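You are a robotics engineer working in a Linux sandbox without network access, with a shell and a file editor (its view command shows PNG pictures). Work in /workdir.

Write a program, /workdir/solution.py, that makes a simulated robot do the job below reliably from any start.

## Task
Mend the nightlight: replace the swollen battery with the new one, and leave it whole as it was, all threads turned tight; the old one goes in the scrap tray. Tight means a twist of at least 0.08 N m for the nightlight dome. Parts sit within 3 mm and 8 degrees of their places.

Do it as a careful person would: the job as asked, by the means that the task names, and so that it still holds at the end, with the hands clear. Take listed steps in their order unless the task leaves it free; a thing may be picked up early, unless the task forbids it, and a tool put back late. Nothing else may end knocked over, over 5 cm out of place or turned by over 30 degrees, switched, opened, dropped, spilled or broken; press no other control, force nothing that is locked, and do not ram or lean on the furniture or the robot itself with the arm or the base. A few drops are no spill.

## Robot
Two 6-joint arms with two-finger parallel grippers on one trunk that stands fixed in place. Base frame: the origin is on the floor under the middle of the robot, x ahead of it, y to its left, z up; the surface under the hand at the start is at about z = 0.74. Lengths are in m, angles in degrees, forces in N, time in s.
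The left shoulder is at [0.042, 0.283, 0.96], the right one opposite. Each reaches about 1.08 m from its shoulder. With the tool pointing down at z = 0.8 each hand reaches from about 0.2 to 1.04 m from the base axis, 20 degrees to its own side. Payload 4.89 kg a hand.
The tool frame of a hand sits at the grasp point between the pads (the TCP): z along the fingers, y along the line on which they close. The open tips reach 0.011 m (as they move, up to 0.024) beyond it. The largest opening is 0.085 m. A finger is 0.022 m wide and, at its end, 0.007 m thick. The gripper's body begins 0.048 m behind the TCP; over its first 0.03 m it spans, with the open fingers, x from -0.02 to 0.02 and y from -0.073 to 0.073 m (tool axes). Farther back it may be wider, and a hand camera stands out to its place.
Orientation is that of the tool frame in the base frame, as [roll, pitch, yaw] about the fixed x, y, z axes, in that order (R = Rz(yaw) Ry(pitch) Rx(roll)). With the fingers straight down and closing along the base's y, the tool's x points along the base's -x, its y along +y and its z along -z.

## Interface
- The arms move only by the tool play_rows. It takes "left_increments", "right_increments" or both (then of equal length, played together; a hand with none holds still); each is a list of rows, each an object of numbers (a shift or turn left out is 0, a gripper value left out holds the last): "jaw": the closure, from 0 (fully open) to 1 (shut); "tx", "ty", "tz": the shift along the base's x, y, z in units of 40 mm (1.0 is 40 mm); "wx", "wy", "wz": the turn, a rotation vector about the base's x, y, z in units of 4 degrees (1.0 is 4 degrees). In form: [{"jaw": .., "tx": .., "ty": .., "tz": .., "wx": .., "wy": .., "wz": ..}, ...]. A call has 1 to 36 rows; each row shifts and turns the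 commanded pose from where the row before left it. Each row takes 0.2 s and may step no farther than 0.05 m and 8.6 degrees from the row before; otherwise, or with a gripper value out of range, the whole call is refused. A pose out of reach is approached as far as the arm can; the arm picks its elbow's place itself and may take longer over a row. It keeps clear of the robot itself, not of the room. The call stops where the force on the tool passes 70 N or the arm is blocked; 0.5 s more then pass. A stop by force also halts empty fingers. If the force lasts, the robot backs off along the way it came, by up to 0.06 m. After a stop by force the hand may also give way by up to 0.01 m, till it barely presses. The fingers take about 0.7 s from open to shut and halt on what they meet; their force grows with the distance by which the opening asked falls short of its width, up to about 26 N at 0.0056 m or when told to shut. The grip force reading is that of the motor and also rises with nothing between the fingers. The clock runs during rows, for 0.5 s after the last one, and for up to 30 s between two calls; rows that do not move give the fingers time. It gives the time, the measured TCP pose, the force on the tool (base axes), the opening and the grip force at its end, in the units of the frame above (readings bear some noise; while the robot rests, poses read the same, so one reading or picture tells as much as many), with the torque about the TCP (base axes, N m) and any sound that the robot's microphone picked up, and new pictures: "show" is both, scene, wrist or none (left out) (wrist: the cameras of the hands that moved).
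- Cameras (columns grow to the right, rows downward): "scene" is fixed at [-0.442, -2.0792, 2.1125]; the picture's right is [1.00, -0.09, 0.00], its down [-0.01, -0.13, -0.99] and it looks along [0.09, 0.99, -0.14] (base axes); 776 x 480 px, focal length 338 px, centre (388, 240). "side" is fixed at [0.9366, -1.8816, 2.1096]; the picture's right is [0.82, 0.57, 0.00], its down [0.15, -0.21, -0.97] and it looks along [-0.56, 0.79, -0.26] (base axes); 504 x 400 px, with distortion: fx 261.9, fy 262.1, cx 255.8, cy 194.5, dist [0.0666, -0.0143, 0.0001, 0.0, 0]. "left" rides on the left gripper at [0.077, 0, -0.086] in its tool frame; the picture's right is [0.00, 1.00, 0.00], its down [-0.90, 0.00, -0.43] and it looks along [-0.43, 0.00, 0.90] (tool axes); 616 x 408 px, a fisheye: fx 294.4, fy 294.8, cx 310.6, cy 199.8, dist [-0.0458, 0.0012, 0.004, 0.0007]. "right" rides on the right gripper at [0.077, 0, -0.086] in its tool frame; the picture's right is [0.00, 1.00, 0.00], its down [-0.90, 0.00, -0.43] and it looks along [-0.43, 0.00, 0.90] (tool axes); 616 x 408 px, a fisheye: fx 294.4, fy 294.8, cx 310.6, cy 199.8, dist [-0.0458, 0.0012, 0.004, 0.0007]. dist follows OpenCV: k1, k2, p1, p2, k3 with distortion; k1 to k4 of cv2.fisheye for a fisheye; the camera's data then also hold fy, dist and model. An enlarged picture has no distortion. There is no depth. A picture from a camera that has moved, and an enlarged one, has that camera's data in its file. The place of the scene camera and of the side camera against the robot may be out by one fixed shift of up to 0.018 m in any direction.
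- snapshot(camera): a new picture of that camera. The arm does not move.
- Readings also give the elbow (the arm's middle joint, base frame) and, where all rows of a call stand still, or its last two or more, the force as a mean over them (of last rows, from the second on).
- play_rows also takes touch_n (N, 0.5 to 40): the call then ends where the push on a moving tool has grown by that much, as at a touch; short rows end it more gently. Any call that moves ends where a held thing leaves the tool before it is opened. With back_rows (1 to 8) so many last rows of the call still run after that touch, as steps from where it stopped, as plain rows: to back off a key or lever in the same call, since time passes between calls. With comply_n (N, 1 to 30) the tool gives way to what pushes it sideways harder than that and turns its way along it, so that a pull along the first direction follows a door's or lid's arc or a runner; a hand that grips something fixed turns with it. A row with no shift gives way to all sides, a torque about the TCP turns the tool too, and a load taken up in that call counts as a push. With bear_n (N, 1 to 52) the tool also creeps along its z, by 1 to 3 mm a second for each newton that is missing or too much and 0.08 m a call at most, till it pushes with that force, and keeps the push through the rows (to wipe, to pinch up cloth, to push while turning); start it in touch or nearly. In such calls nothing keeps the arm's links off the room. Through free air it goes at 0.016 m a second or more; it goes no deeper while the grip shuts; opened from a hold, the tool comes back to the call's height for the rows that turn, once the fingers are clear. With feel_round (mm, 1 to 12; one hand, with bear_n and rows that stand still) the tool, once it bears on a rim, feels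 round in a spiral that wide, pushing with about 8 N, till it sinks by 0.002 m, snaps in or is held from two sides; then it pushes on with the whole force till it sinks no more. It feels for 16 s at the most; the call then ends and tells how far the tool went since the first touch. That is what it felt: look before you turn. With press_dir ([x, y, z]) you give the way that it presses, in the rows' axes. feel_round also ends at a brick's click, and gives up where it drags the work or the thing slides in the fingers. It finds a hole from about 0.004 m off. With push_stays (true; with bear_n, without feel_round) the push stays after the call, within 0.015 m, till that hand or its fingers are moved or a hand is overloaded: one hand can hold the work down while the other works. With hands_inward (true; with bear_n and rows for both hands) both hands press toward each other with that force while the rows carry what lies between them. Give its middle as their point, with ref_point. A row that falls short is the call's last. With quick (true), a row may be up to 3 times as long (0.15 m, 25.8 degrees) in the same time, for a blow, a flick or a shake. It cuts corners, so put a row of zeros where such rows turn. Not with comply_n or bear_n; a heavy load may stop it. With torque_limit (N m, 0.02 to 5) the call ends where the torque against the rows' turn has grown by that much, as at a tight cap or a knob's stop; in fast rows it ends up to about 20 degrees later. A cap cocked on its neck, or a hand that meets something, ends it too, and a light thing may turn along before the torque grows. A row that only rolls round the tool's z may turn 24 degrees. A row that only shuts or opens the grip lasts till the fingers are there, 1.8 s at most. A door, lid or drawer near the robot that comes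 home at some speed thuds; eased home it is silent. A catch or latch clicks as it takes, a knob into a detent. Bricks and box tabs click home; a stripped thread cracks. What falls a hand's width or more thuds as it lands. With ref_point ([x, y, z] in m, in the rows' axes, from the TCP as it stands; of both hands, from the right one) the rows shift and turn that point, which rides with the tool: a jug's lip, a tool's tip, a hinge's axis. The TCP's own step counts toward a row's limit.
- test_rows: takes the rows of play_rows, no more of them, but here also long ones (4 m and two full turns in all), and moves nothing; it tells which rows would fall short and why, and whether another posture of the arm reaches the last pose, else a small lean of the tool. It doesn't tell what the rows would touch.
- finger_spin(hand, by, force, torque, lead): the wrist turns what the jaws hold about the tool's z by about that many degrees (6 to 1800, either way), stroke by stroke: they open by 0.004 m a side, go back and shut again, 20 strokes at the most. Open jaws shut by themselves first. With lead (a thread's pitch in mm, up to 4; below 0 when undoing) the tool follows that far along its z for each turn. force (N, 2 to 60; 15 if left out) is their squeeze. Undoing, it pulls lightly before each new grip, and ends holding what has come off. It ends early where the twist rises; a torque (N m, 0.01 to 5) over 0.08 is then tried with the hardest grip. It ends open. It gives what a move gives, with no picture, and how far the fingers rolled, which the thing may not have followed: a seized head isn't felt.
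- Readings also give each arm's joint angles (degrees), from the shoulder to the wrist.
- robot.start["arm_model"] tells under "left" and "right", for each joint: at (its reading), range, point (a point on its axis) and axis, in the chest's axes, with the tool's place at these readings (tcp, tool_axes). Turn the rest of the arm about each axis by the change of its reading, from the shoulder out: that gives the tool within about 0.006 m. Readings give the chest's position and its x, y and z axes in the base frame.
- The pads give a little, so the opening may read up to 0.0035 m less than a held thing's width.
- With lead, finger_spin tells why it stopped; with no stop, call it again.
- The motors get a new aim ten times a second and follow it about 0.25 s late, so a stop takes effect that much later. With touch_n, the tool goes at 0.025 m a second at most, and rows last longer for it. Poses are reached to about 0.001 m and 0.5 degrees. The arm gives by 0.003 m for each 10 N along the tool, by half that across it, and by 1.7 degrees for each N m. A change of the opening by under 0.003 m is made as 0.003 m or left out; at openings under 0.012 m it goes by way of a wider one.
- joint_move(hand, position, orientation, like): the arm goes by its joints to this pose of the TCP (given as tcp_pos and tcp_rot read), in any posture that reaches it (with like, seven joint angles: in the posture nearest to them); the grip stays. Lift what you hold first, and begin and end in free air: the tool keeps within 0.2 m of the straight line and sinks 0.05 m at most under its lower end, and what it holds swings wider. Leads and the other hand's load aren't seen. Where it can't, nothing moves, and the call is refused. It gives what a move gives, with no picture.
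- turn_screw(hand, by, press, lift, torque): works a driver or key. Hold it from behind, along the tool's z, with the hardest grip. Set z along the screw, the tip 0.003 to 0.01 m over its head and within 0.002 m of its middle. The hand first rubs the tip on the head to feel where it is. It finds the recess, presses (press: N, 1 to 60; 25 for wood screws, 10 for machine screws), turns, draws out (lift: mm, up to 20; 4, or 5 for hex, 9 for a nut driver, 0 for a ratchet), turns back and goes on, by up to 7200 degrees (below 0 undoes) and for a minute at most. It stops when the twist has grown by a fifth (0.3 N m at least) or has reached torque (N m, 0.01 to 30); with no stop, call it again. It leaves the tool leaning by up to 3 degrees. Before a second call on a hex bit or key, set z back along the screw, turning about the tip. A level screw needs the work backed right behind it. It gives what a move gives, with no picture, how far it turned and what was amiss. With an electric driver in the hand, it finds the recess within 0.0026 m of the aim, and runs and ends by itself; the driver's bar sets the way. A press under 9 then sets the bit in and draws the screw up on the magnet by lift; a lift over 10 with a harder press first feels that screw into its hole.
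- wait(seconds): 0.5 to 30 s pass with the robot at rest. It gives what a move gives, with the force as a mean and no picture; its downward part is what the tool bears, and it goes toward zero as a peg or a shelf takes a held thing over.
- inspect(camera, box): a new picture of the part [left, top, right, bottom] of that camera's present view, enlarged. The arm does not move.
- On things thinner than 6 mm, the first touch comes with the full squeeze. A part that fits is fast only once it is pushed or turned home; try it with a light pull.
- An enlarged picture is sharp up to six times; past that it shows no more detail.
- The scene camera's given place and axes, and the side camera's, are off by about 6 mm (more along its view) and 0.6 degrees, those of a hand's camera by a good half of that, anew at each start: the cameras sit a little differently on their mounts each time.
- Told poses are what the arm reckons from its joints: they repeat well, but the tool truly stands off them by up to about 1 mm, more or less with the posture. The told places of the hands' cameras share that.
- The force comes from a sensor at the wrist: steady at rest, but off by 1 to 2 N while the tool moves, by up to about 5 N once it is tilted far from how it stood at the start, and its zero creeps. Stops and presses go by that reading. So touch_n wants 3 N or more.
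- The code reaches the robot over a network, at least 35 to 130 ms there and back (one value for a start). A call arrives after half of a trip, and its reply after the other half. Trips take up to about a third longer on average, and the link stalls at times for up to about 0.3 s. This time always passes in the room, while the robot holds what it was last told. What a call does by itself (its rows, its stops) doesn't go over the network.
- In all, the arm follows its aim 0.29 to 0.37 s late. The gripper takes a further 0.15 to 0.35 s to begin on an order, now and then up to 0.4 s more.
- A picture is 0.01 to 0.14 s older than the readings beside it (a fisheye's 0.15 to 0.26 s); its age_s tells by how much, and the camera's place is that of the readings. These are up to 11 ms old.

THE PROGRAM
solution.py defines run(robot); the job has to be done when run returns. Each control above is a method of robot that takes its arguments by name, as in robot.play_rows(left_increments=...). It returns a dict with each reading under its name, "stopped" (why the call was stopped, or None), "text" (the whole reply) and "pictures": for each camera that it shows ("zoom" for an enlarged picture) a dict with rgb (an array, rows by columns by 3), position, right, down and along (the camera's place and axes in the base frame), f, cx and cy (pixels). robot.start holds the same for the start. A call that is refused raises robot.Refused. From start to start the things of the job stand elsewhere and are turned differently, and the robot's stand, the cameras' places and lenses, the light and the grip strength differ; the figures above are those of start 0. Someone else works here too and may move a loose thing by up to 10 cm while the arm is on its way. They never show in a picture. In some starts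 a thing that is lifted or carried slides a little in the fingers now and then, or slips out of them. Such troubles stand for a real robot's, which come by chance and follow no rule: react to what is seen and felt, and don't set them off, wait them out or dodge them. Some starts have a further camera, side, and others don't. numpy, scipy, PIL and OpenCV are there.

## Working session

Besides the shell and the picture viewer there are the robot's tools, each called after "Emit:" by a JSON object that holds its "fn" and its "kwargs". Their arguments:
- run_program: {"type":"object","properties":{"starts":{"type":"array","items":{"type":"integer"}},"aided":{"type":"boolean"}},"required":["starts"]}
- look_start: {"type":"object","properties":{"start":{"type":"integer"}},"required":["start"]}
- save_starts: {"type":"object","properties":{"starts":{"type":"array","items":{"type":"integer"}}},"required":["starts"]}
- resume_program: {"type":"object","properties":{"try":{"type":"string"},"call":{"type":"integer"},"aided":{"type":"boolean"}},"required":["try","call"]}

Start 0 reads:
t: 0.0
left_tcp_pos: [0.5739, 0.2152, 1.0386]
left_tcp_rot: [180.0, 0.1, 179.9]
left_wrist_force: [0.0, 0.0, 0.0]
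left_torque: [0.0, 0.0, 0.0]
left_finger_gap: 0.0853
left_grip_force: 0.0
left_joint angles: [7.7, 7.8, 0.0, 97.1, 105.0, 90.0, 7.6]
left_elbow: [0.1161, 0.4049, 1.381]
right_tcp_pos: [0.6076, -0.2686, 1.0665]
right_tcp_rot: [180.0, 0.0, -180.0]
right_wrist_force: [0.0, 0.0, 0.0]
right_torque: [0.0, 0.0, 0.0]
right_finger_gap: 0.0853
right_grip_force: 0.0
right_joint angles: [1.8, 9.1, 0.0, 91.4, 100.5, 90.0, 1.8]
right_elbow: [0.1271, -0.4111, 1.3801]
chest position: [0.0001, -0.0001, 0.96]
chest axes: [[1.0, -0.0004, 0.0], [0.0004, 1.0, 0.0], [0.0, 0.0, 1.0]]
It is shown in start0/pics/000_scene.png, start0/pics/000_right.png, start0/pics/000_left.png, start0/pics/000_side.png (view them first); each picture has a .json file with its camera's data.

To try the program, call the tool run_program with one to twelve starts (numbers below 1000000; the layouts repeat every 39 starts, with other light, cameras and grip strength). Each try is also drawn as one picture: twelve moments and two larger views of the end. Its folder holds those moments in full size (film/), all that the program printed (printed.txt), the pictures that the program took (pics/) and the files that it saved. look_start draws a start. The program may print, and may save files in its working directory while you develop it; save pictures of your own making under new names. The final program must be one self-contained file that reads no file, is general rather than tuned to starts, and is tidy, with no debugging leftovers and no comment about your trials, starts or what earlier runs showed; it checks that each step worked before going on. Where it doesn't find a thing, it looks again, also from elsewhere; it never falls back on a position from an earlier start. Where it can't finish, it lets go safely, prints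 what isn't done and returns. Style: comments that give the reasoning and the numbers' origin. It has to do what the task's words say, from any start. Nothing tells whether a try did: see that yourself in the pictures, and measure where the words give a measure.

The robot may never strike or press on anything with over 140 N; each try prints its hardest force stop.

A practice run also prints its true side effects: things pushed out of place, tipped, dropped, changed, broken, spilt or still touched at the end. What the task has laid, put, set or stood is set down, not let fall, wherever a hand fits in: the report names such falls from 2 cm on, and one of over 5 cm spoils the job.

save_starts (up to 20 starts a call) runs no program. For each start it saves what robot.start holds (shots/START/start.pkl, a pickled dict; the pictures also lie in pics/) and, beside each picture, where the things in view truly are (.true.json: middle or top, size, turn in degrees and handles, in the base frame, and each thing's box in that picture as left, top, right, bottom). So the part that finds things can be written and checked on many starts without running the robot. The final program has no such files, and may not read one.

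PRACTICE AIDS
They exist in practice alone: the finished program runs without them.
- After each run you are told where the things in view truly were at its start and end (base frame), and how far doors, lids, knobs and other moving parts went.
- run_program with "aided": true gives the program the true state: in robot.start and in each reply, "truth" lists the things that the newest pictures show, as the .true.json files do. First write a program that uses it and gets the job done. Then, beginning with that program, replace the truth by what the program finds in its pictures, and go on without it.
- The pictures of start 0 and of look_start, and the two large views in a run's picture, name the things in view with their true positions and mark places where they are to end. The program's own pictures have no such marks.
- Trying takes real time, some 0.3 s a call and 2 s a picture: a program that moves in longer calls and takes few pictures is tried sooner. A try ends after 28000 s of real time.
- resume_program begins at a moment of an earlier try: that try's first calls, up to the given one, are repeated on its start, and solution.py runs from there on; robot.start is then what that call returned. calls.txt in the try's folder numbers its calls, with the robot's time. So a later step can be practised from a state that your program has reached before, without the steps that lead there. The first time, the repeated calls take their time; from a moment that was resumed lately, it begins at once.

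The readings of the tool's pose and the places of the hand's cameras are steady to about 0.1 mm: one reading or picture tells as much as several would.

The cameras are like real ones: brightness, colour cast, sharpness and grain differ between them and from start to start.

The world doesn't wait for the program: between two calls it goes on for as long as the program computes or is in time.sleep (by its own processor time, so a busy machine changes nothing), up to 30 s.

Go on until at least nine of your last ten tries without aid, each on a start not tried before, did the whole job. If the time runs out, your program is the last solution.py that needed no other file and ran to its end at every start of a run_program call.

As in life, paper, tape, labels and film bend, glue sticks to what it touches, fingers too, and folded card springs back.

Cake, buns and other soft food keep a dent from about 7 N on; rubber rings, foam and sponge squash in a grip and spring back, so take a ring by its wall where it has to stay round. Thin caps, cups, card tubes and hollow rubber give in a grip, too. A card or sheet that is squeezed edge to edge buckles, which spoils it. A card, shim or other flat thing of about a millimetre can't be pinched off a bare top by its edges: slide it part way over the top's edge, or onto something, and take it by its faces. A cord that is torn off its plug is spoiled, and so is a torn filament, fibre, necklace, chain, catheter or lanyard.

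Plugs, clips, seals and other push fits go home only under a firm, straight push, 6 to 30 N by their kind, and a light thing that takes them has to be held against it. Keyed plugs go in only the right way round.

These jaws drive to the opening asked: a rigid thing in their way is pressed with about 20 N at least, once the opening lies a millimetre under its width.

```bash
cd /workdir; ls -laR . | head -50; cat start0/pics/*.json; nproc; free -g
```

```text
.:
total 16
drwxr-xr-x  4 agent agent 4096 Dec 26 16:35 .
drwxr-xr-x 22 root  root  4096 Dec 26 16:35 ..
drwxr-xr-x  2 agent agent 4096 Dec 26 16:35 pics
drwxr-xr-x  3 agent agent 4096 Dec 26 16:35 start0

./pics:
total 8
drwxr-xr-x 2 agent agent 4096 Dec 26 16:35 .
drwxr-xr-x 4 agent agent 4096 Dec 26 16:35 ..

./start0:
total 12
drwxr-xr-x 3 agent agent 4096 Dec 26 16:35 .
drwxr-xr-x 4 agent agent 4096 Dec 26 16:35 ..
drwxr-xr-x 2 agent agent 4096 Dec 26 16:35 pics

./start0/pics:
total 1424
drwxr-xr-x 2 agent agent   4096 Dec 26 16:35 .
drwxr-xr-x 3 agent agent   4096 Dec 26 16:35 ..
-rw-r--r-- 1 agent agent    268 Jan  1  1970 000_left.json
-rw-r--r-- 1 agent agent 358228 Jan  1  1970 000_left.png
-rw-r--r-- 1 agent agent    271 Jan  1  1970 000_right.json
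-rw-r--r-- 1 agent agent 283136 Jan  1  1970 000_right.png
-rw-r--r-- 1 agent agent    197 Jan  1  1970 000_scene.json
-rw-r--r-- 1 agent agent 553473 Jan  1  1970 000_scene.png
-rw-r--r-- 1 agent agent    272 Jan  1  1970 000_side.json
-rw-r--r-- 1 agent agent 227666 Jan  1  1970 000_side.png
{"position": [0.497, 0.215, 1.1247], "right": [0.0017, 1.0, -0.0004], "down": [0.902, -0.0014, 0.4317], "along": [0.4317, -0.0011, -0.902], "f": 294.4, "cx": 310.6, "cy": 199.8, "fy": 294.8, "dist": [-0.0458, 0.0012, 0.004, 0.0007], "model": "fisheye", "age_s": 0.233}{"position": [0.5314, -0.2685, 1.1523], "right": [0.0011, 1.0, 0.0001], "down": [0.9025, -0.001, 0.4306], "along": [0.4306, -0.0004, -0.9025], "f": 294.4, "cx": 310.6, "cy": 199.8, "fy": 294.8, "dist": [-0.0458, 0.0012, 0.004, 0.0007], "model": "fisheye", "age_s": 0.189}{"position": [-0.442, -2.0792, 2.1125], "right": [0.996, -0.0898, 0.0], "down": [-0.0122, -0.1348, -0.9908], "along": [0.089, 0.9868, -0.1354], "f": 338.1, "cx": 388.0, "cy": 240.0, "age_s": 0.111}{"position": [0.9366, -1.8816, 2.1096], "right": [0.8183, 0.5747, 0.0], "down": [0.149, -0.2121, -0.9658], "along": [-0.5551, 0.7904, -0.2592], "f": 261.9, "cx": 255.8, "cy": 194.5, "fy": 262.1, "dist": [0.0666, -0.0143, 0.0001, 0.0, 0], "model": "radial", "age_s": 0.111}2
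               total        used        free      shared  buff/cache   available
Mem:               3           0           3           0           0           3
Swap:              0           0           0
```

View /workdir/start0/pics/000_scene.png

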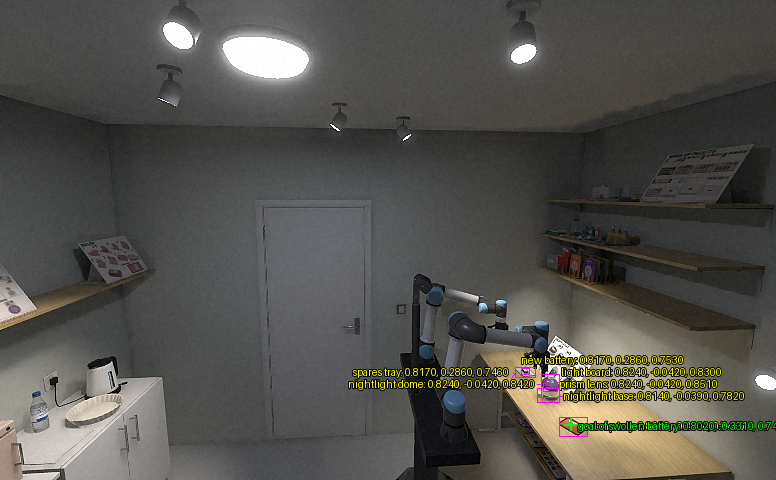

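View /workdir/start0/pics/000_right.png

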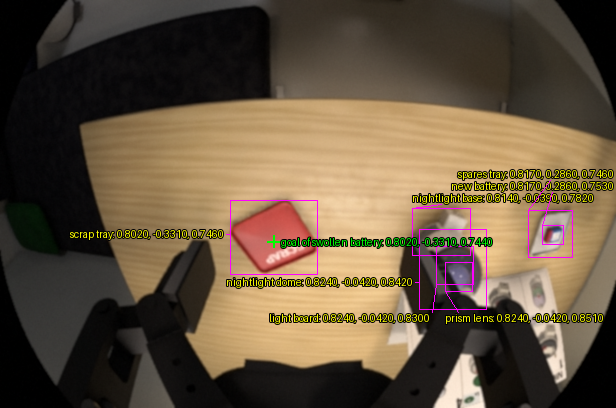

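View /workdir/start0/pics/000_left.png

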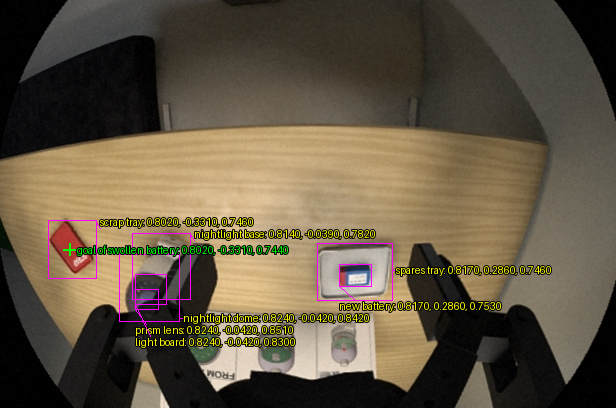

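View /workdir/start0/pics/000_side.png

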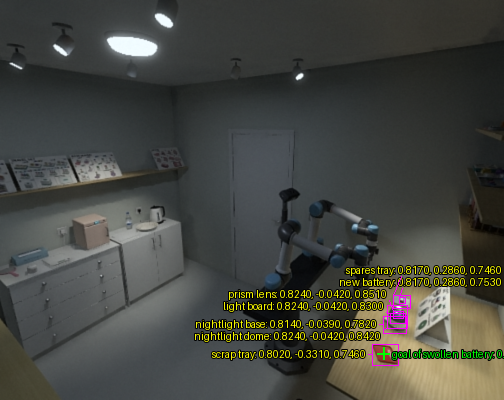

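Emit:
{"fn": "save_starts", "kwargs": {"starts": [0,1,2,3,4,5,6,7,8,9,10,11,12,13,14,15,16,17,18,19]}}

```text
shots/0: start.pkl, pics/000_scene.true.json, pics/000_right.true.json, pics/000_left.true.json, pics/000_side.true.json
shots/1: start.pkl, pics/000_scene.true.json, pics/000_right.true.json, pics/000_left.true.json
shots/2: start.pkl, pics/000_scene.true.json, pics/000_right.true.json, pics/000_left.true.json, pics/000_side.true.json
shots/3: start.pkl, pics/000_scene.true.json, pics/000_right.true.json, pics/000_left.true.json
shots/4: start.pkl, pics/000_scene.true.json, pics/000_right.true.json, pics/000_left.true.json, pics/000_side.true.json
shots/5: start.pkl, pics/000_scene.true.json, pics/000_right.true.json, pics/000_left.true.json, pics/000_side.true.json
shots/6: start.pkl, pics/000_scene.true.json, pics/000_right.true.json, pics/000_left.true.json
shots/7: start.pkl, pics/000_scene.true.json, pics/000_right.true.json, pics/000_left.true.json, pics/000_side.true.json
shots/8: start.pkl, pics/000_scene.true.json, pics/000_right.true.json, pics/000_left.true.json, pics/000_side.true.json
shots/9: start.pkl, pics/000_scene.true.json, pics/000_right.true.json, pics/000_left.true.json, pics/000_side.true.json
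shots/10: start.pkl, pics/000_scene.true.json, pics/000_right.true.json, pics/000_left.true.json, pics/000_side.true.json
shots/11: start.pkl, pics/000_scene.true.json, pics/000_right.true.json, pics/000_left.true.json
shots/12: start.pkl, pics/000_scene.true.json, pics/000_right.true.json, pics/000_left.true.json
shots/13: start.pkl, pics/000_scene.true.json, pics/000_right.true.json, pics/000_left.true.json, pics/000_side.true.json
shots/14: start.pkl, pics/000_scene.true.json, pics/000_right.true.json, pics/000_left.true.json, pics/000_side.true.json
shots/15: start.pkl, pics/000_scene.true.json, pics/000_right.true.json, pics/000_left.true.json, pics/000_side.true.json
shots/16: start.pkl, pics/000_scene.true.json, pics/000_right.true.json, pics/000_left.true.json, pics/000_side.true.json
shots/17: start.pkl, pics/000_scene.true.json, pics/000_right.true.json, pics/000_left.true.json, pics/000_side.true.json
shots/18: start.pkl, pics/000_scene.true.json, pics/000_right.true.json, pics/000_left.true.json, pics/000_side.true.json
shots/19: start.pkl, pics/000_scene.true.json, pics/000_right.true.json, pics/000_left.true.json, pics/000_side.true.json
```

Emit:
{"fn": "look_start", "kwargs": {"start": 1}}

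```text
t: 0.0
left_tcp_pos: [0.6664, 0.2951, 1.0262]
left_tcp_rot: [-180.0, 0.0, 180.0]
left_wrist_force: [0.0, 0.0, 0.0]
left_torque: [0.0, 0.0, 0.0]
left_finger_gap: 0.0853
left_grip_force: 0.0
left_joint angles: [-0.9, 17.1, 0.0, 87.4, 104.5, 90.0, -0.9]
left_elbow: [0.1849, 0.4149, 1.3661]
right_tcp_pos: [0.5636, -0.2019, 1.1091]
right_tcp_rot: [-180.0, 0.0, 179.9]
right_wrist_force: [0.0, 0.0, 0.0]
right_torque: [0.0, 0.0, 0.0]
right_finger_gap: 0.0853
right_grip_force: 0.1
right_joint angles: [9.3, 5.6, 0.0, 89.1, 94.7, 90.0, 9.3]
right_elbow: [0.0998, -0.406, 1.3831]
chest position: [-0.0, 0.0, 0.96]
chest axes: [[1.0, -0.0004, 0.0], [0.0004, 1.0, 0.0], [0.0, 0.0, 1.0]]
head pan, tilt: [-4.5, 42.1]
pictures: runs/002_start1/pics/000_scene.png, runs/002_start1/pics/000_right.png, runs/002_start1/pics/000_left.png
```

Emit:
{"fn": "save_starts", "kwargs": {"starts": [20,21,22,23,24,25,26,27,28,29,30,31,32,33,34,35,36,37,38]}}

```text
shots/20: start.pkl, pics/000_scene.true.json, pics/000_right.true.json, pics/000_left.true.json, pics/000_side.true.json
shots/21: start.pkl, pics/000_scene.true.json, pics/000_right.true.json, pics/000_left.true.json, pics/000_side.true.json
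shots/22: start.pkl, pics/000_scene.true.json, pics/000_right.true.json, pics/000_left.true.json, pics/000_side.true.json
shots/23: start.pkl, pics/000_scene.true.json, pics/000_right.true.json, pics/000_left.true.json, pics/000_side.true.json
shots/24: start.pkl, pics/000_scene.true.json, pics/000_right.true.json, pics/000_left.true.json, pics/000_side.true.json
shots/25: start.pkl, pics/000_scene.true.json, pics/000_right.true.json, pics/000_left.true.json, pics/000_side.true.json
shots/26: start.pkl, pics/000_scene.true.json, pics/000_right.true.json, pics/000_left.true.json, pics/000_side.true.json
shots/27: start.pkl, pics/000_scene.true.json, pics/000_right.true.json, pics/000_left.true.json, pics/000_side.true.json
shots/28: start.pkl, pics/000_scene.true.json, pics/000_right.true.json, pics/000_left.true.json, pics/000_side.true.json
shots/29: start.pkl, pics/000_scene.true.json, pics/000_right.true.json, pics/000_left.true.json, pics/000_side.true.json
shots/30: start.pkl, pics/000_scene.true.json, pics/000_right.true.json, pics/000_left.true.json, pics/000_side.true.json
shots/31: start.pkl, pics/000_scene.true.json, pics/000_right.true.json, pics/000_left.true.json, pics/000_side.true.json
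shots/32: start.pkl, pics/000_scene.true.json, pics/000_right.true.json, pics/000_left.true.json, pics/000_side.true.json
shots/33: start.pkl, pics/000_scene.true.json, pics/000_right.true.json, pics/000_left.true.json, pics/000_side.true.json
shots/34: start.pkl, pics/000_scene.true.json, pics/000_right.true.json, pics/000_left.true.json
shots/35: start.pkl, pics/000_scene.true.json, pics/000_right.true.json, pics/000_left.true.json, pics/000_side.true.json
shots/36: start.pkl, pics/000_scene.true.json, pics/000_right.true.json, pics/000_left.true.json, pics/000_side.true.json
shots/37: start.pkl, pics/000_scene.true.json, pics/000_right.true.json, pics/000_left.true.json, pics/000_side.true.json
shots/38: start.pkl, pics/000_scene.true.json, pics/000_right.true.json, pics/000_left.true.json, pics/000_side.true.json
```

```bash
cd /workdir; ls -R shots/0 runs; for f in shots/0/pics/*.true.json; do echo $f; cat $f; echo; done; python3 -c "
import pickle
d=pickle.load(open('shots/0/start.pkl','rb'))
for k,v in d.items():
    if k=='pictures':
        for c,p in v.items(): print(c,{a:(b if a!='rgb' else b.shape) for a,b in p.items()})
    else: print(k,repr(v))
"; python3 --version; python3 -c "import cv2,scipy,numpy; print(cv2.__version__,scipy.__version__,numpy.__version__)"; pip list 2>/dev/null
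```

```text
runs:
002_start1

runs/002_start1:
pics

runs/002_start1/pics:
000_left.json
000_left.png
000_right.json
000_right.png
000_scene.json
000_scene.png

shots/0:
pics
start.pkl

shots/0/pics:
000_left.json
000_left.png
000_left.true.json
000_right.json
000_right.png
000_right.true.json
000_scene.json
000_scene.png
000_scene.true.json
000_side.json
000_side.png
000_side.true.json
shots/0/pics/000_left.true.json
{"time_s": 0.0, "things": [{"name": "nightlight base", "centre": [0.814, -0.039, 0.782], "size": [0.108, 0.13, 0.085], "yaw": -108.0, "tilt": 0, "foot_top_z": [0.74, 0.825], "box": [132, 233, 190, 299]}, {"name": "prism lens", "centre": [0.824, -0.042, 0.851], "size": [0.054, 0.054, 0.032], "yaw": -108.0, "tilt": 0, "foot_top_z": [0.835, 0.867], "box": [135, 289, 158, 309]}, {"name": "new battery", "centre": [0.817, 0.286, 0.753], "size": [0.05, 0.034, 0.018], "yaw": -87.0, "tilt": 0, "foot_top_z": [0.744, 0.762], "box": [339, 264, 371, 286]}, {"name": "light board", "centre": [0.824, -0.042, 0.83], "size": [0.088, 0.088, 0.028], "yaw": -108.0, "tilt": 0, "foot_top_z": [0.816, 0.844], "box": [135, 274, 166, 304]}, {"name": "nightlight dome", "centre": [0.824, -0.042, 0.842], "size": [0.108, 0.108, 0.119], "yaw": -108.0, "tilt": 0, "foot_top_z": [0.782, 0.901], "box": [119, 254, 179, 321]}, {"name": "lamp scrap", "top": [0.802, -0.331, 0.744], "size": [0.114, 0.104], "yaw": -62.0}, {"name": "scrap tray", "centre": [0.802, -0.331, 0.746], "size": [0.12, 0.11, 0.013], "yaw": -62.0, "tilt": 0, "foot_top_z": [0.74, 0.753], "box": [48, 220, 96, 278]}, {"name": "spares tray", "centre": [0.817, 0.286, 0.746], "size": [0.12, 0.11, 0.013], "yaw": -87.0, "tilt": 0, "foot_top_z": [0.74, 0.753], "box": [317, 243, 392, 300]}]}
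shots/0/pics/000_right.true.json
{"time_s": 0.0, "things": [{"name": "nightlight base", "centre": [0.814, -0.039, 0.782], "size": [0.108, 0.13, 0.085], "yaw": -108.0, "tilt": 0, "foot_top_z": [0.74, 0.825], "box": [412, 208, 470, 255]}, {"name": "prism lens", "centre": [0.824, -0.042, 0.851], "size": [0.054, 0.054, 0.032], "yaw": -108.0, "tilt": 0, "foot_top_z": [0.835, 0.867], "box": [445, 262, 472, 291]}, {"name": "new battery", "centre": [0.817, 0.286, 0.753], "size": [0.05, 0.034, 0.018], "yaw": -87.0, "tilt": 0, "foot_top_z": [0.744, 0.762], "box": [542, 225, 563, 244]}, {"name": "light board", "centre": [0.824, -0.042, 0.83], "size": [0.088, 0.088, 0.028], "yaw": -108.0, "tilt": 0, "foot_top_z": [0.816, 0.844], "box": [436, 246, 473, 284]}, {"name": "nightlight dome", "centre": [0.824, -0.042, 0.842], "size": [0.108, 0.108, 0.119], "yaw": -108.0, "tilt": 0, "foot_top_z": [0.782, 0.901], "box": [419, 229, 486, 309]}, {"name": "lamp scrap", "top": [0.802, -0.331, 0.744], "size": [0.114, 0.104], "yaw": -62.0}, {"name": "scrap tray", "centre": [0.802, -0.331, 0.746], "size": [0.12, 0.11, 0.013], "yaw": -62.0, "tilt": 0, "foot_top_z": [0.74, 0.753], "box": [230, 200, 317, 274]}, {"name": "spares tray", "centre": [0.817, 0.286, 0.746], "size": [0.12, 0.11, 0.013], "yaw": -87.0, "tilt": 0, "foot_top_z": [0.74, 0.753], "box": [528, 210, 572, 257]}]}
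shots/0/pics/000_scene.true.json
{"time_s": 0.0, "things": [{"name": "nightlight base", "centre": [0.814, -0.039, 0.782], "size": [0.108, 0.13, 0.085], "yaw": -108.0, "tilt": 0, "foot_top_z": [0.74, 0.825], "box": [537, 388, 559, 402]}, {"name": "prism lens", "centre": [0.824, -0.042, 0.851], "size": [0.054, 0.054, 0.032], "yaw": -108.0, "tilt": 0, "foot_top_z": [0.835, 0.867], "box": [546, 379, 555, 387]}, {"name": "new battery", "centre": [0.817, 0.286, 0.753], "size": [0.05, 0.034, 0.018], "yaw": -87.0, "tilt": 0, "foot_top_z": [0.744, 0.762], "box": [521, 368, 529, 374]}, {"name": "light board", "centre": [0.824, -0.042, 0.83], "size": [0.088, 0.088, 0.028], "yaw": -108.0, "tilt": 0, "foot_top_z": [0.816, 0.844], "box": [543, 383, 557, 391]}, {"name": "nightlight dome", "centre": [0.824, -0.042, 0.842], "size": [0.108, 0.108, 0.119], "yaw": -108.0, "tilt": 0, "foot_top_z": [0.782, 0.901], "box": [541, 374, 559, 397]}, {"name": "lamp scrap", "top": [0.802, -0.331, 0.744], "size": [0.114, 0.104], "yaw": -62.0}, {"name": "scrap tray", "centre": [0.802, -0.331, 0.746], "size": [0.12, 0.11, 0.013], "yaw": -62.0, "tilt": 0, "foot_top_z": [0.74, 0.753], "box": [559, 417, 587, 436]}, {"name": "spares tray", "centre": [0.817, 0.286, 0.746], "size": [0.12, 0.11, 0.013], "yaw": -87.0, "tilt": 0, "foot_top_z": [0.74, 0.753], "box": [515, 367, 535, 377]}]}
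shots/0/pics/000_side.true.json
{"time_s": 0.0, "things": [{"name": "nightlight base", "centre": [0.814, -0.039, 0.782], "size": [0.108, 0.13, 0.085], "yaw": -108.0, "tilt": 0, "foot_top_z": [0.74, 0.825], "box": [383, 316, 406, 333]}, {"name": "prism lens", "centre": [0.824, -0.042, 0.851], "size": [0.054, 0.054, 0.032], "yaw": -108.0, "tilt": 0, "foot_top_z": [0.835, 0.867], "box": [393, 311, 403, 318]}, {"name": "new battery", "centre": [0.817, 0.286, 0.753], "size": [0.05, 0.034, 0.018], "yaw": -87.0, "tilt": 0, "foot_top_z": [0.744, 0.762], "box": [399, 297, 405, 303]}, {"name": "light board", "centre": [0.824, -0.042, 0.83], "size": [0.088, 0.088, 0.028], "yaw": -108.0, "tilt": 0, "foot_top_z": [0.816, 0.844], "box": [390, 313, 405, 323]}, {"name": "nightlight dome", "centre": [0.824, -0.042, 0.842], "size": [0.108, 0.108, 0.119], "yaw": -108.0, "tilt": 0, "foot_top_z": [0.782, 0.901], "box": [387, 305, 407, 328]}, {"name": "lamp scrap", "top": [0.802, -0.331, 0.744], "size": [0.114, 0.104], "yaw": -62.0}, {"name": "scrap tray", "centre": [0.802, -0.331, 0.746], "size": [0.12, 0.11, 0.013], "yaw": -62.0, "tilt": 0, "foot_top_z": [0.74, 0.753], "box": [372, 344, 398, 365]}, {"name": "spares tray", "centre": [0.817, 0.286, 0.746], "size": [0.12, 0.11, 0.013], "yaw": -87.0, "tilt": 0, "foot_top_z": [0.74, 0.753], "box": [393, 295, 410, 308]}]}
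stopped None
text 't: 0.0\nleft_tcp_pos: [0.5739, 0.2152, 1.0386]\nleft_tcp_rot: [180.0, 0.1, 179.9]\nleft_wrist_force: [0.0, 0.0, 0.0]\nleft_torque: [0.0, 0.0, 0.0]\nleft_finger_gap: 0.0853\nleft_grip_force: 0.0\nleft_joint angles: [7.7, 7.8, 0.0, 97.1, 105.0, 90.0, 7.6]\nleft_elbow: [0.1161, 0.4049, 1.381]\nright_tcp_pos: [0.6076, -0.2686, 1.0665]\nright_tcp_rot: [180.0, 0.0, -180.0]\nright_wrist_force: [0.0, 0.0, 0.0]\nright_torque: [0.0, 0.0, 0.0]\nright_finger_gap: 0.0853\nright_grip_force: 0.0\nright_joint angles: [1.8, 9.1, 0.0, 91.4, 100.5, 90.0, 1.8]\nright_elbow: [0.1271, -0.4111, 1.3801]\nchest position: [0.0001, -0.0001, 0.96]\nchest axes: [[1.0, -0.0004, 0.0], [0.0004, 1.0, 0.0], [0.0, 0.0, 1.0]]'
t 0.0
left_tcp_pos [0.5739, 0.2152, 1.0386]
left_tcp_rot [180.0, 0.1, 179.9]
left_wrist_force [0.0, 0.0, 0.0]
left_torque [0.0, 0.0, 0.0]
left_finger_gap 0.0853
left_grip_force 0.0
left_joint angles [7.7, 7.8, 0.0, 97.1, 105.0, 90.0, 7.6]
left_elbow [0.1161, 0.4049, 1.381]
right_tcp_pos [0.6076, -0.2686, 1.0665]
right_tcp_rot [180.0, 0.0, -180.0]
right_wrist_force [0.0, 0.0, 0.0]
right_torque [0.0, 0.0, 0.0]
right_finger_gap 0.0853
right_grip_force 0.0
right_joint angles [1.8, 9.1, 0.0, 91.4, 100.5, 90.0, 1.8]
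right_elbow [0.1271, -0.4111, 1.3801]
chest position [0.0001, -0.0001, 0.96]
chest axes [[1.0, -0.0004, 0.0], [0.0004, 1.0, 0.0], [0.0, 0.0, 1.0]]
scene {'position': array([-0.442 , -2.0792,  2.1125]), 'right': array([ 0.996 , -0.0898,  0.    ]), 'down': array([-0.0122, -0.1348, -0.9908]), 'along': array([ 0.089 ,  0.9868, -0.1354]), 'f': 338.1, 'cx': 388.0, 'cy': 240.0, 'age_s': 0.111, 'rgb': (480, 776, 3)}
right {'position': array([ 0.5314, -0.2685,  1.1523]), 'right': array([1.1e-03, 1.0e+00, 1.0e-04]), 'down': array([ 0.9025, -0.001 ,  0.4306]), 'along': array([ 4.306e-01, -4.000e-04, -9.025e-01]), 'f': 294.4, 'cx': 310.6, 'cy': 199.8, 'fy': 294.8, 'dist': array([-0.0458,  0.0012,  0.004 ,  0.0007]), 'model': 'fisheye', 'age_s': 0.189, 'rgb': (408, 616, 3)}
left {'position': array([0.497 , 0.215 , 1.1247]), 'right': array([ 1.7e-03,  1.0e+00, -4.0e-04]), 'down': array([ 0.902 , -0.0014,  0.4317]), 'along': array([ 0.4317, -0.0011, -0.902 ]), 'f': 294.4, 'cx': 310.6, 'cy': 199.8, 'fy': 294.8, 'dist': array([-0.0458,  0.0012,  0.004 ,  0.0007]), 'model': 'fisheye', 'age_s': 0.233, 'rgb': (408, 616, 3)}
side {'position': array([ 0.9366, -1.8816,  2.1096]), 'right': array([0.8183, 0.5747, 0.    ]), 'down': array([ 0.149 , -0.2121, -0.9658]), 'along': array([-0.5551,  0.7904, -0.2592]), 'f': 261.9, 'cx': 255.8, 'cy': 194.5, 'fy': 262.1, 'dist': array([ 0.0666, -0.0143,  0.0001,  0.    ,  0.    ]), 'model': 'radial', 'age_s': 0.111, 'rgb': (400, 504, 3)}
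arm_model {'left': {'at': [7.68, 7.76, 0.0, 97.12, 104.95, 89.99, 7.64], 'range': [[-170.0, 170.0], [-95.0, 112.0], [0.0, 0.0], [2.0, 164.0], [-66.0, 273.0], [-170.0, 170.0], [-175.0, 175.0]], 'point': [[0.06, 0.42, 0.0], [0.0416, 0.2832, 0.0], [0.0416, 0.2832, 0.0], [0.1159, 0.4054, 0.4211], [0.4914, 0.3548, 0.3205], [0.4744, 0.2289, 0.3205], [0.5737, 0.2155, 0.2206]], 'axis': [[0.0, 0.0, -1.0], [0.1336, 0.991, 0.0], [0.0, 0.0, 0.0], [0.1336, 0.991, 0.0], [-0.1336, -0.991, 0.0], [0.991, -0.1336, 0.0013], [-0.0013, 0.0004, 1.0]], 'slides': [False, False, False, False, False, False, False], 'tcp': [0.5738, 0.2155, 0.0786], 'tool_axes': [[-1.0, 0.0006, -0.0013], [0.0006, 1.0, -0.0004], [0.0013, -0.0004, -1.0]]}, 'right': {'at': [1.85, 9.07, 0.0, 91.39, 100.46, 90.0, 1.85], 'range': [[-170.0, 170.0], [-95.0, 112.0], [0.0, 0.0], [2.0, 164.0], [-66.0, 273.0], [-170.0, 170.0], [-175.0, 175.0]], 'point': [[0.06, -0.42, 0.0], [0.0555, -0.2821, 0.0], [0.0555, -0.2821, 0.0], [0.1268, -0.4108, 0.4197], [0.512, -0.3984, 0.3485], [0.5079, -0.2715, 0.3485], [0.6079, -0.2682, 0.2485]], 'axis': [[0.0, 0.0, 1.0], [-0.0323, 0.9995, 0.0], [0.0, 0.0, 0.0], [-0.0323, 0.9995, 0.0], [0.0323, -0.9995, 0.0], [-0.9995, -0.0323, 0.0001], [-0.0001, 0.0001, -1.0]], 'slides': [False, False, False, False, False, False, False], 'tcp': [0.6079, -0.2682, 0.1064], 'tool_axes': [[-1.0, -0.0001, 0.0001], [-0.0001, 1.0, 0.0001], [-0.0001, 0.0001, -1.0]]}}
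Python 3.13.15
4.12.0 1.16.1 2.3.5
```

View /workdir/runs/002_start1/pics/000_scene.png

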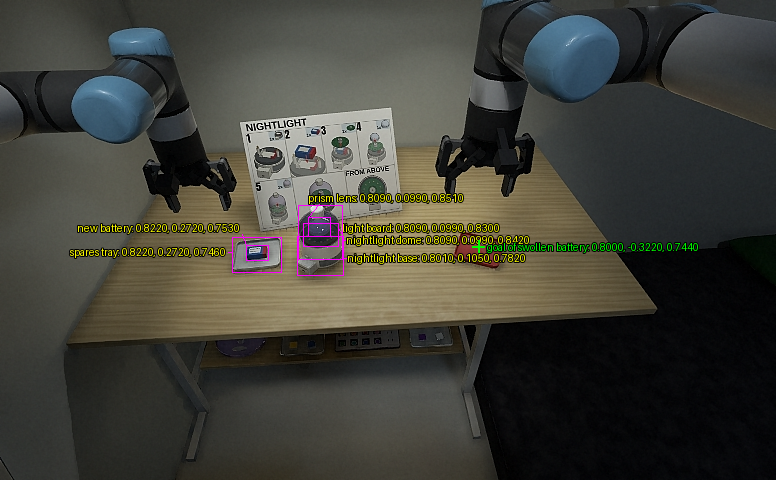

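```bash
cd /workdir; cat > tab.py <<'E'
import pickle,json,glob,numpy as np
for s in range(39):
    d=pickle.load(open(f'shots/{s}/start.pkl','rb'))
    T={}
    for f in glob.glob(f'shots/{s}/pics/*.true.json'):
        for t in json.load(open(f))['things']: T[t['name']]=t
    def g(n):
        t=T.get(n)
        return '-' if t is None else f"{t['centre'][0]:.3f},{t['centre'][1]:.3f},{t['centre'][2]:.3f}@{t['yaw']:.0f}"
    sc=d['pictures']['scene']
    print(s,'dome',g('nightlight dome'),'base',g('nightlight base'),'new',g('new battery'),'scrap',g('scrap tray'),'scene',np.round(sc['position'],2),sc['rgb'].shape,d['pictures']['left']['rgb'].shape,d['pictures']['left']['f'], 'side' in d['pictures'])
    print('     ',{n:(t['size'],t['yaw']) for n,t in T.items() if n in('nightlight dome','light board','prism lens','new battery')}, [n for n in T if n not in ('nightlight dome','light board','prism lens','new battery','nightlight base','lamp scrap','scrap tray','spares tray')])
E
python3 tab.py
```

```text
0 dome 0.824,-0.042,0.842@-108 base 0.814,-0.039,0.782@-108 new 0.817,0.286,0.753@-87 scrap 0.802,-0.331,0.746@-62 scene [-0.44 -2.08  2.11] (480, 776, 3) (408, 616, 3) 294.4 True
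      {'prism lens': ([0.054, 0.054, 0.032], -108.0), 'new battery': ([0.05, 0.034, 0.018], -87.0), 'light board': ([0.088, 0.088, 0.028], -108.0), 'nightlight dome': ([0.108, 0.108, 0.119], -108.0)} []
1 dome 0.809,0.099,0.842@-127 base 0.801,0.105,0.782@-127 new 0.822,0.272,0.753@-85 scrap - scene [ 0.01 -0.01  1.5 ] (480, 776, 3) (408, 616, 3) 294.4 False
      {'prism lens': ([0.054, 0.054, 0.032], -127.0), 'new battery': ([0.05, 0.034, 0.018], -85.0), 'light board': ([0.088, 0.088, 0.028], -127.0), 'nightlight dome': ([0.108, 0.108, 0.119], -127.0)} []
2 dome 0.877,0.051,0.842@-92 base 0.866,0.052,0.782@-92 new 0.858,0.269,0.753@-93 scrap - scene [ 0.27 -2.08  2.32] (480, 776, 3) (408, 616, 3) 294.4 True
      {'prism lens': ([0.054, 0.054, 0.032], -92.0), 'new battery': ([0.05, 0.034, 0.018], -93.0), 'light board': ([0.088, 0.088, 0.028], -92.0), 'nightlight dome': ([0.108, 0.108, 0.119], -92.0)} []
3 dome 0.777,-0.100,0.842@-121 base 0.768,-0.095,0.782@-121 new 0.776,0.299,0.753@-92 scrap 0.793,-0.335,0.746@-79 scene [ 0.02 -0.03  1.51] (480, 776, 3) (408, 616, 3) 294.4 False
      {'prism lens': ([0.054, 0.054, 0.032], -121.0), 'new battery': ([0.05, 0.034, 0.018], -92.0), 'light board': ([0.088, 0.088, 0.028], -121.0), 'nightlight dome': ([0.108, 0.108, 0.119], -121.0)} []
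4 dome 0.732,0.009,0.842@-116 base 0.722,0.014,0.782@-116 new 0.827,0.363,0.753@-119 scrap 0.787,-0.234,0.746@-114 scene [-1.12 -1.69  1.95] (480, 776, 3) (408, 616, 3) 294.4 True
      {'prism lens': ([0.054, 0.054, 0.032], -116.0), 'new battery': ([0.05, 0.034, 0.018], -119.0), 'light board': ([0.088, 0.088, 0.028], -116.0), 'nightlight dome': ([0.108, 0.108, 0.119], -116.0)} []
5 dome 0.813,0.096,0.842@-85 base 0.802,0.095,0.782@-85 new 0.741,0.299,0.753@-94 scrap 0.832,-0.323,0.746@-117 scene [-0.55 -2.01  2.24] (480, 776, 3) (408, 616, 3) 294.4 True
      {'prism lens': ([0.054, 0.054, 0.032], -85.0), 'new battery': ([0.05, 0.034, 0.018], -94.0), 'light board': ([0.088, 0.088, 0.028], -85.0), 'nightlight dome': ([0.108, 0.108, 0.119], -85.0)} []
6 dome 0.736,0.073,0.842@-121 base 0.726,0.078,0.782@-121 new 0.729,0.373,0.753@-62 scrap 0.786,-0.245,0.746@-80 scene [0.01 0.01 1.49] (480, 776, 3) (408, 616, 3) 294.4 False
      {'prism lens': ([0.054, 0.054, 0.032], -121.0), 'new battery': ([0.05, 0.034, 0.018], -62.0), 'light board': ([0.088, 0.088, 0.028], -121.0), 'nightlight dome': ([0.108, 0.108, 0.119], -121.0)} []
7 dome 0.782,0.185,0.842@-140 base 0.775,0.194,0.782@-140 new 0.817,0.388,0.753@-88 scrap 0.879,-0.240,0.746@-83 scene [ 0.12 -1.99  2.3 ] (480, 776, 3) (408, 616, 3) 294.4 True
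      {'prism lens': ([0.054, 0.054, 0.032], -140.0), 'new battery': ([0.05, 0.034, 0.018], -88.0), 'light board': ([0.088, 0.088, 0.028], -140.0), 'nightlight dome': ([0.108, 0.108, 0.119], -140.0)} []
8 dome 0.712,-0.047,0.842@-72 base 0.702,-0.050,0.782@-72 new 0.730,0.297,0.753@-121 scrap 0.817,-0.325,0.746@-107 scene [ 0.01 -0.01  1.49] (480, 776, 3) (408, 616, 3) 294.4 True
      {'prism lens': ([0.054, 0.054, 0.032], -72.0), 'new battery': ([0.05, 0.034, 0.018], -121.0), 'light board': ([0.088, 0.088, 0.028], -72.0), 'nightlight dome': ([0.108, 0.108, 0.119], -72.0)} []
9 dome 0.706,-0.089,0.842@-133 base 0.698,-0.081,0.782@-133 new 0.732,0.340,0.753@-62 scrap 0.820,-0.273,0.746@-86 scene [-0.01 -2.11  1.95] (480, 776, 3) (408, 616, 3) 294.4 True
      {'prism lens': ([0.054, 0.054, 0.032], -133.0), 'new battery': ([0.05, 0.034, 0.018], -62.0), 'light board': ([0.088, 0.088, 0.028], -133.0), 'nightlight dome': ([0.108, 0.108, 0.119], -133.0)} []
10 dome 0.698,-0.051,0.842@-90 base 0.687,-0.051,0.782@-90 new 0.802,0.275,0.753@-61 scrap 0.792,-0.356,0.746@-64 scene [ 0.01 -0.01  1.49] (480, 776, 3) (408, 616, 3) 294.4 True
      {'prism lens': ([0.054, 0.054, 0.032], -90.0), 'new battery': ([0.05, 0.034, 0.018], -61.0), 'light board': ([0.088, 0.088, 0.028], -90.0), 'nightlight dome': ([0.108, 0.108, 0.119], -90.0)} []
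11 dome 0.808,0.055,0.842@-141 base 0.801,0.063,0.782@-141 new 0.763,0.383,0.753@-79 scrap - scene [0.01 0.02 1.5 ] (480, 776, 3) (408, 616, 3) 294.4 False
      {'prism lens': ([0.054, 0.054, 0.032], -141.0), 'new battery': ([0.05, 0.034, 0.018], -79.0), 'light board': ([0.088, 0.088, 0.028], -141.0), 'nightlight dome': ([0.108, 0.108, 0.119], -141.0)} ['nightlight leaflet']
12 dome 0.852,-0.113,0.842@-75 base 0.841,-0.116,0.782@-75 new 0.730,0.249,0.753@-95 scrap - scene [ 0.01 -0.02  1.5 ] (480, 776, 3) (408, 616, 3) 294.4 False
      {'prism lens': ([0.054, 0.054, 0.032], -75.0), 'new battery': ([0.05, 0.034, 0.018], -95.0), 'light board': ([0.088, 0.088, 0.028], -75.0), 'nightlight dome': ([0.108, 0.108, 0.119], -75.0)} []
13 dome 0.861,0.062,0.842@-92 base 0.850,0.063,0.782@-92 new 0.822,0.292,0.753@-105 scrap 0.809,-0.357,0.746@-92 scene [-0.16 -2.15  2.05] (480, 776, 3) (408, 616, 3) 294.4 True
      {'prism lens': ([0.054, 0.054, 0.032], -92.0), 'new battery': ([0.05, 0.034, 0.018], -105.0), 'light board': ([0.088, 0.088, 0.028], -92.0), 'nightlight dome': ([0.108, 0.108, 0.119], -92.0)} []
14 dome 0.762,0.108,0.842@-102 base 0.751,0.110,0.782@-102 new 0.736,0.350,0.753@-98 scrap 0.792,-0.290,0.746@-100 scene [-0.08 -2.09  1.96] (480, 776, 3) (408, 616, 3) 294.4 True
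      {'prism lens': ([0.054, 0.054, 0.032], -102.0), 'new battery': ([0.05, 0.034, 0.018], -98.0), 'light board': ([0.088, 0.088, 0.028], -102.0), 'nightlight dome': ([0.108, 0.108, 0.119], -102.0)} []
15 dome 0.708,-0.034,0.842@-46 base 0.700,-0.041,0.782@-46 new 0.808,0.261,0.753@-112 scrap 0.801,-0.321,0.746@-96 scene [ 1.1  -1.78  2.19] (480, 776, 3) (408, 616, 3) 294.4 True
      {'prism lens': ([0.054, 0.054, 0.032], -46.0), 'new battery': ([0.05, 0.034, 0.018], -112.0), 'light board': ([0.088, 0.088, 0.028], -46.0), 'nightlight dome': ([0.108, 0.108, 0.119], -46.0)} []
16 dome 0.857,-0.086,0.842@-85 base 0.846,-0.087,0.782@-85 new 0.728,0.261,0.753@-102 scrap 0.787,-0.330,0.746@-102 scene [0.02 0.02 1.51] (480, 776, 3) (408, 616, 3) 294.4 True
      {'prism lens': ([0.054, 0.054, 0.032], -85.0), 'new battery': ([0.05, 0.034, 0.018], -102.0), 'light board': ([0.088, 0.088, 0.028], -85.0), 'nightlight dome': ([0.108, 0.108, 0.119], -85.0)} []
17 dome 0.885,-0.115,0.842@-110 base 0.875,-0.111,0.782@-110 new 0.827,0.234,0.753@-108 scrap - scene [ 0.02 -0.    1.5 ] (480, 776, 3) (408, 616, 3) 294.4 True
      {'prism lens': ([0.054, 0.054, 0.032], -110.0), 'new battery': ([0.05, 0.034, 0.018], -108.0), 'light board': ([0.088, 0.088, 0.028], -110.0), 'nightlight dome': ([0.108, 0.108, 0.119], -110.0)} []
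18 dome 0.780,0.073,0.842@-150 base 0.774,0.082,0.782@-150 new 0.769,0.261,0.753@-67 scrap 0.814,-0.321,0.746@-78 scene [-0.06 -2.1   2.24] (480, 776, 3) (408, 616, 3) 294.4 True
      {'prism lens': ([0.054, 0.054, 0.032], -150.0), 'new battery': ([0.05, 0.034, 0.018], -67.0), 'light board': ([0.088, 0.088, 0.028], -150.0), 'nightlight dome': ([0.108, 0.108, 0.119], -150.0)} []
19 dome 0.885,-0.065,0.842@-136 base 0.877,-0.057,0.782@-136 new 0.878,0.268,0.753@-53 scrap 0.863,-0.358,0.746@-91 scene [ 0.01 -0.03  1.49] (480, 776, 3) (408, 616, 3) 294.4 True
      {'prism lens': ([0.054, 0.054, 0.032], -136.0), 'new battery': ([0.05, 0.034, 0.018], -53.0), 'light board': ([0.088, 0.088, 0.028], -136.0), 'nightlight dome': ([0.108, 0.108, 0.119], -136.0)} []
20 dome 0.805,0.077,0.842@-112 base 0.795,0.081,0.782@-112 new 0.732,0.281,0.753@-93 scrap - scene [-0.58 -2.07  1.96] (480, 776, 3) (408, 616, 3) 294.4 True
      {'new battery': ([0.05, 0.034, 0.018], -93.0), 'light board': ([0.088, 0.088, 0.028], -112.0), 'nightlight dome': ([0.108, 0.108, 0.119], -112.0)} []
21 dome 0.905,0.142,0.842@-90 base 0.894,0.142,0.782@-90 new 0.838,0.310,0.753@-88 scrap 0.912,-0.314,0.746@-89 scene [ 0.8  -1.96  2.2 ] (480, 776, 3) (408, 616, 3) 294.4 True
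      {'prism lens': ([0.054, 0.054, 0.032], -90.0), 'new battery': ([0.05, 0.034, 0.018], -88.0), 'light board': ([0.088, 0.088, 0.028], -90.0), 'nightlight dome': ([0.108, 0.108, 0.119], -90.0)} []
22 dome 0.778,0.215,0.842@-85 base 0.767,0.214,0.782@-85 new 0.782,0.378,0.753@-61 scrap 0.811,-0.249,0.746@-102 scene [0.01 0.01 1.5 ] (480, 776, 3) (408, 616, 3) 294.4 True
      {'prism lens': ([0.054, 0.054, 0.032], -85.0), 'new battery': ([0.05, 0.034, 0.018], -61.0), 'light board': ([0.088, 0.088, 0.028], -85.0), 'nightlight dome': ([0.108, 0.108, 0.119], -85.0)} []
23 dome 0.829,0.077,0.842@-113 base 0.819,0.082,0.782@-113 new 0.806,0.273,0.753@-91 scrap - scene [-1.28 -2.09  2.05] (480, 776, 3) (408, 616, 3) 294.4 True
      {'prism lens': ([0.054, 0.054, 0.032], -113.0), 'new battery': ([0.05, 0.034, 0.018], -91.0), 'light board': ([0.088, 0.088, 0.028], -113.0), 'nightlight dome': ([0.108, 0.108, 0.119], -113.0)} []
24 dome 0.725,-0.046,0.842@-93 base 0.714,-0.046,0.782@-93 new 0.796,0.274,0.753@-93 scrap 0.798,-0.340,0.746@-89 scene [ 0.01 -0.    1.49] (480, 776, 3) (408, 616, 3) 294.4 True
      {'prism lens': ([0.054, 0.054, 0.032], -93.0), 'new battery': ([0.05, 0.034, 0.018], -93.0), 'light board': ([0.088, 0.088, 0.028], -93.0), 'nightlight dome': ([0.108, 0.108, 0.119], -93.0)} ['nightlight leaflet']
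25 dome 0.815,0.165,0.842@-50 base 0.807,0.158,0.782@-50 new 0.752,0.401,0.753@-91 scrap 0.793,-0.229,0.746@-71 scene [ 1.18 -1.62  2.07] (480, 776, 3) (408, 616, 3) 294.4 True
      {'prism lens': ([0.054, 0.054, 0.032], -50.0), 'new battery': ([0.05, 0.034, 0.018], -91.0), 'light board': ([0.088, 0.088, 0.028], -50.0), 'nightlight dome': ([0.108, 0.108, 0.119], -50.0)} []
26 dome 0.854,0.125,0.842@-102 base 0.843,0.128,0.782@-102 new 0.816,0.295,0.753@-105 scrap - scene [-0.94 -2.23  2.25] (480, 776, 3) (408, 616, 3) 294.4 True
      {'prism lens': ([0.054, 0.054, 0.032], -102.0), 'new battery': ([0.05, 0.034, 0.018], -105.0), 'light board': ([0.088, 0.088, 0.028], -102.0), 'nightlight dome': ([0.108, 0.108, 0.119], -102.0)} []
27 dome 0.713,0.195,0.842@-106 base 0.702,0.198,0.782@-106 new 0.798,0.399,0.753@-115 scrap 0.798,-0.222,0.746@-64 scene [-0.03 -2.03  2.14] (480, 776, 3) (408, 616, 3) 294.4 True
      {'prism lens': ([0.054, 0.054, 0.032], -106.0), 'new battery': ([0.05, 0.034, 0.018], -115.0), 'light board': ([0.088, 0.088, 0.028], -106.0), 'nightlight dome': ([0.108, 0.108, 0.119], -106.0)} []
28 dome 0.839,-0.079,0.842@-90 base 0.828,-0.079,0.782@-90 new 0.777,0.295,0.753@-59 scrap 0.797,-0.332,0.746@-116 scene [0.02 0.01 1.52] (480, 776, 3) (408, 616, 3) 294.4 True
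      {'prism lens': ([0.054, 0.054, 0.032], -90.0), 'new battery': ([0.05, 0.034, 0.018], -59.0), 'light board': ([0.088, 0.088, 0.028], -90.0), 'nightlight dome': ([0.108, 0.108, 0.119], -90.0)} []
29 dome 0.777,0.142,0.842@-94 base 0.767,0.143,0.782@-94 new 0.769,0.325,0.753@-60 scrap - scene [-1.34 -1.89  2.26] (480, 776, 3) (408, 616, 3) 294.4 True
      {'prism lens': ([0.054, 0.054, 0.032], -94.0), 'new battery': ([0.05, 0.034, 0.018], -60.0), 'light board': ([0.088, 0.088, 0.028], -94.0), 'nightlight dome': ([0.108, 0.108, 0.119], -94.0)} []
30 dome 0.794,0.132,0.842@-71 base 0.784,0.128,0.782@-71 new 0.849,0.311,0.753@-73 scrap - scene [-0.45 -1.95  2.33] (480, 776, 3) (408, 616, 3) 294.4 True
      {'prism lens': ([0.054, 0.054, 0.032], -71.0), 'new battery': ([0.05, 0.034, 0.018], -73.0), 'light board': ([0.088, 0.088, 0.028], -71.0), 'nightlight dome': ([0.108, 0.108, 0.119], -71.0)} []
31 dome 0.865,0.141,0.842@-68 base 0.855,0.137,0.782@-68 new 0.826,0.311,0.753@-83 scrap 0.854,-0.310,0.746@-93 scene [ 0.02 -0.    1.5 ] (480, 776, 3) (408, 616, 3) 294.4 True
      {'prism lens': ([0.054, 0.054, 0.032], -68.0), 'new battery': ([0.05, 0.034, 0.018], -83.0), 'light board': ([0.088, 0.088, 0.028], -68.0), 'nightlight dome': ([0.108, 0.108, 0.119], -68.0)} []
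32 dome 0.911,-0.115,0.842@-80 base 0.900,-0.117,0.782@-80 new 0.884,0.241,0.753@-112 scrap - scene [ 0.02 -0.01  1.5 ] (480, 776, 3) (408, 616, 3) 294.4 True
      {'prism lens': ([0.054, 0.054, 0.032], -80.0), 'new battery': ([0.05, 0.034, 0.018], -112.0), 'light board': ([0.088, 0.088, 0.028], -80.0), 'nightlight dome': ([0.108, 0.108, 0.119], -80.0)} []
33 dome 0.716,0.086,0.842@-123 base 0.706,0.092,0.782@-123 new 0.749,0.335,0.753@-95 scrap 0.796,-0.292,0.746@-93 scene [-0.43 -2.01  2.2 ] (480, 776, 3) (408, 616, 3) 294.4 True
      {'prism lens': ([0.054, 0.054, 0.032], -123.0), 'new battery': ([0.05, 0.034, 0.018], -95.0), 'light board': ([0.088, 0.088, 0.028], -123.0), 'nightlight dome': ([0.108, 0.108, 0.119], -123.0)} ['nightlight leaflet']
34 dome 0.783,-0.137,0.842@-117 base 0.774,-0.132,0.782@-117 new 0.799,0.293,0.753@-84 scrap 0.790,-0.341,0.746@-97 scene [ 0.02 -0.01  1.5 ] (480, 776, 3) (408, 616, 3) 294.4 False
      {'prism lens': ([0.054, 0.054, 0.032], -117.0), 'new battery': ([0.05, 0.034, 0.018], -84.0), 'light board': ([0.088, 0.088, 0.028], -117.0), 'nightlight dome': ([0.108, 0.108, 0.119], -117.0)} ['nightlight leaflet']
35 dome 0.815,0.066,0.842@-65 base 0.805,0.061,0.782@-65 new 0.815,0.241,0.753@-57 scrap - scene [-0.9  -1.94  2.02] (480, 776, 3) (408, 616, 3) 294.4 True
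      {'prism lens': ([0.054, 0.054, 0.032], -65.0), 'new battery': ([0.05, 0.034, 0.018], -57.0), 'light board': ([0.088, 0.088, 0.028], -65.0), 'nightlight dome': ([0.108, 0.108, 0.119], -65.0)} []
36 dome 0.764,0.058,0.842@-41 base 0.757,0.049,0.782@-41 new 0.804,0.261,0.753@-90 scrap 0.809,-0.323,0.746@-125 scene [0.01 0.   1.49] (480, 776, 3) (408, 616, 3) 294.4 True
      {'prism lens': ([0.054, 0.054, 0.032], -41.0), 'new battery': ([0.05, 0.034, 0.018], -90.0), 'light board': ([0.088, 0.088, 0.028], -41.0), 'nightlight dome': ([0.108, 0.108, 0.119], -41.0)} []
37 dome 0.757,0.067,0.842@-133 base 0.749,0.075,0.782@-133 new 0.794,0.283,0.753@-65 scrap 0.840,-0.361,0.746@-93 scene [ 0.01 -0.01  1.5 ] (480, 776, 3) (408, 616, 3) 294.4 True
      {'prism lens': ([0.054, 0.054, 0.032], -133.0), 'new battery': ([0.05, 0.034, 0.018], -65.0), 'light board': ([0.088, 0.088, 0.028], -133.0), 'nightlight dome': ([0.108, 0.108, 0.119], -133.0)} []
38 dome 0.703,-0.007,0.842@-70 base 0.692,-0.010,0.782@-70 new 0.778,0.286,0.753@-122 scrap - scene [-0.62 -2.06  2.  ] (480, 776, 3) (408, 616, 3) 294.4 True
      {'prism lens': ([0.054, 0.054, 0.032], -70.0), 'new battery': ([0.05, 0.034, 0.018], -122.0), 'light board': ([0.088, 0.088, 0.028], -70.0), 'nightlight dome': ([0.108, 0.108, 0.119], -70.0)} []
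```

```bash
cd /workdir; mkdir -p v; cat > mont.py <<'E'
import pickle,numpy as np,cv2,sys
def mont(ims,cols,name):
    h=max(i.shape[0] for i in ims); w=max(i.shape[1] for i in ims)
    rows=(len(ims)+cols-1)//cols
    M=np.zeros((rows*h,cols*w,3),np.uint8)
    for k,i in enumerate(ims):
        if i.ndim==2: i=np.dstack([i]*3)
        M[k//cols*h:k//cols*h+i.shape[0],k%cols*w:k%cols*w+i.shape[1]]=i
    cv2.imwrite(name,M[...,::-1])
if __name__=='__main__':
    ims=[]
    for s in [1,3,6,8,10,11]:
        d=pickle.load(open(f'shots/{s}/start.pkl','rb'))
        ims.append(d['pictures']['scene']['rgb'])
    mont(ims,2,'v/a.png')
    d=pickle.load(open(f'shots/1/start.pkl','rb'))
    cv2.imwrite('v/b.png',cv2.resize(d['pictures']['scene']['rgb'][100:290,225:415,::-1],None,fx=5,fy=5,interpolation=cv2.INTER_CUBIC))
E
python3 mont.py
```

```text
(no output)
```

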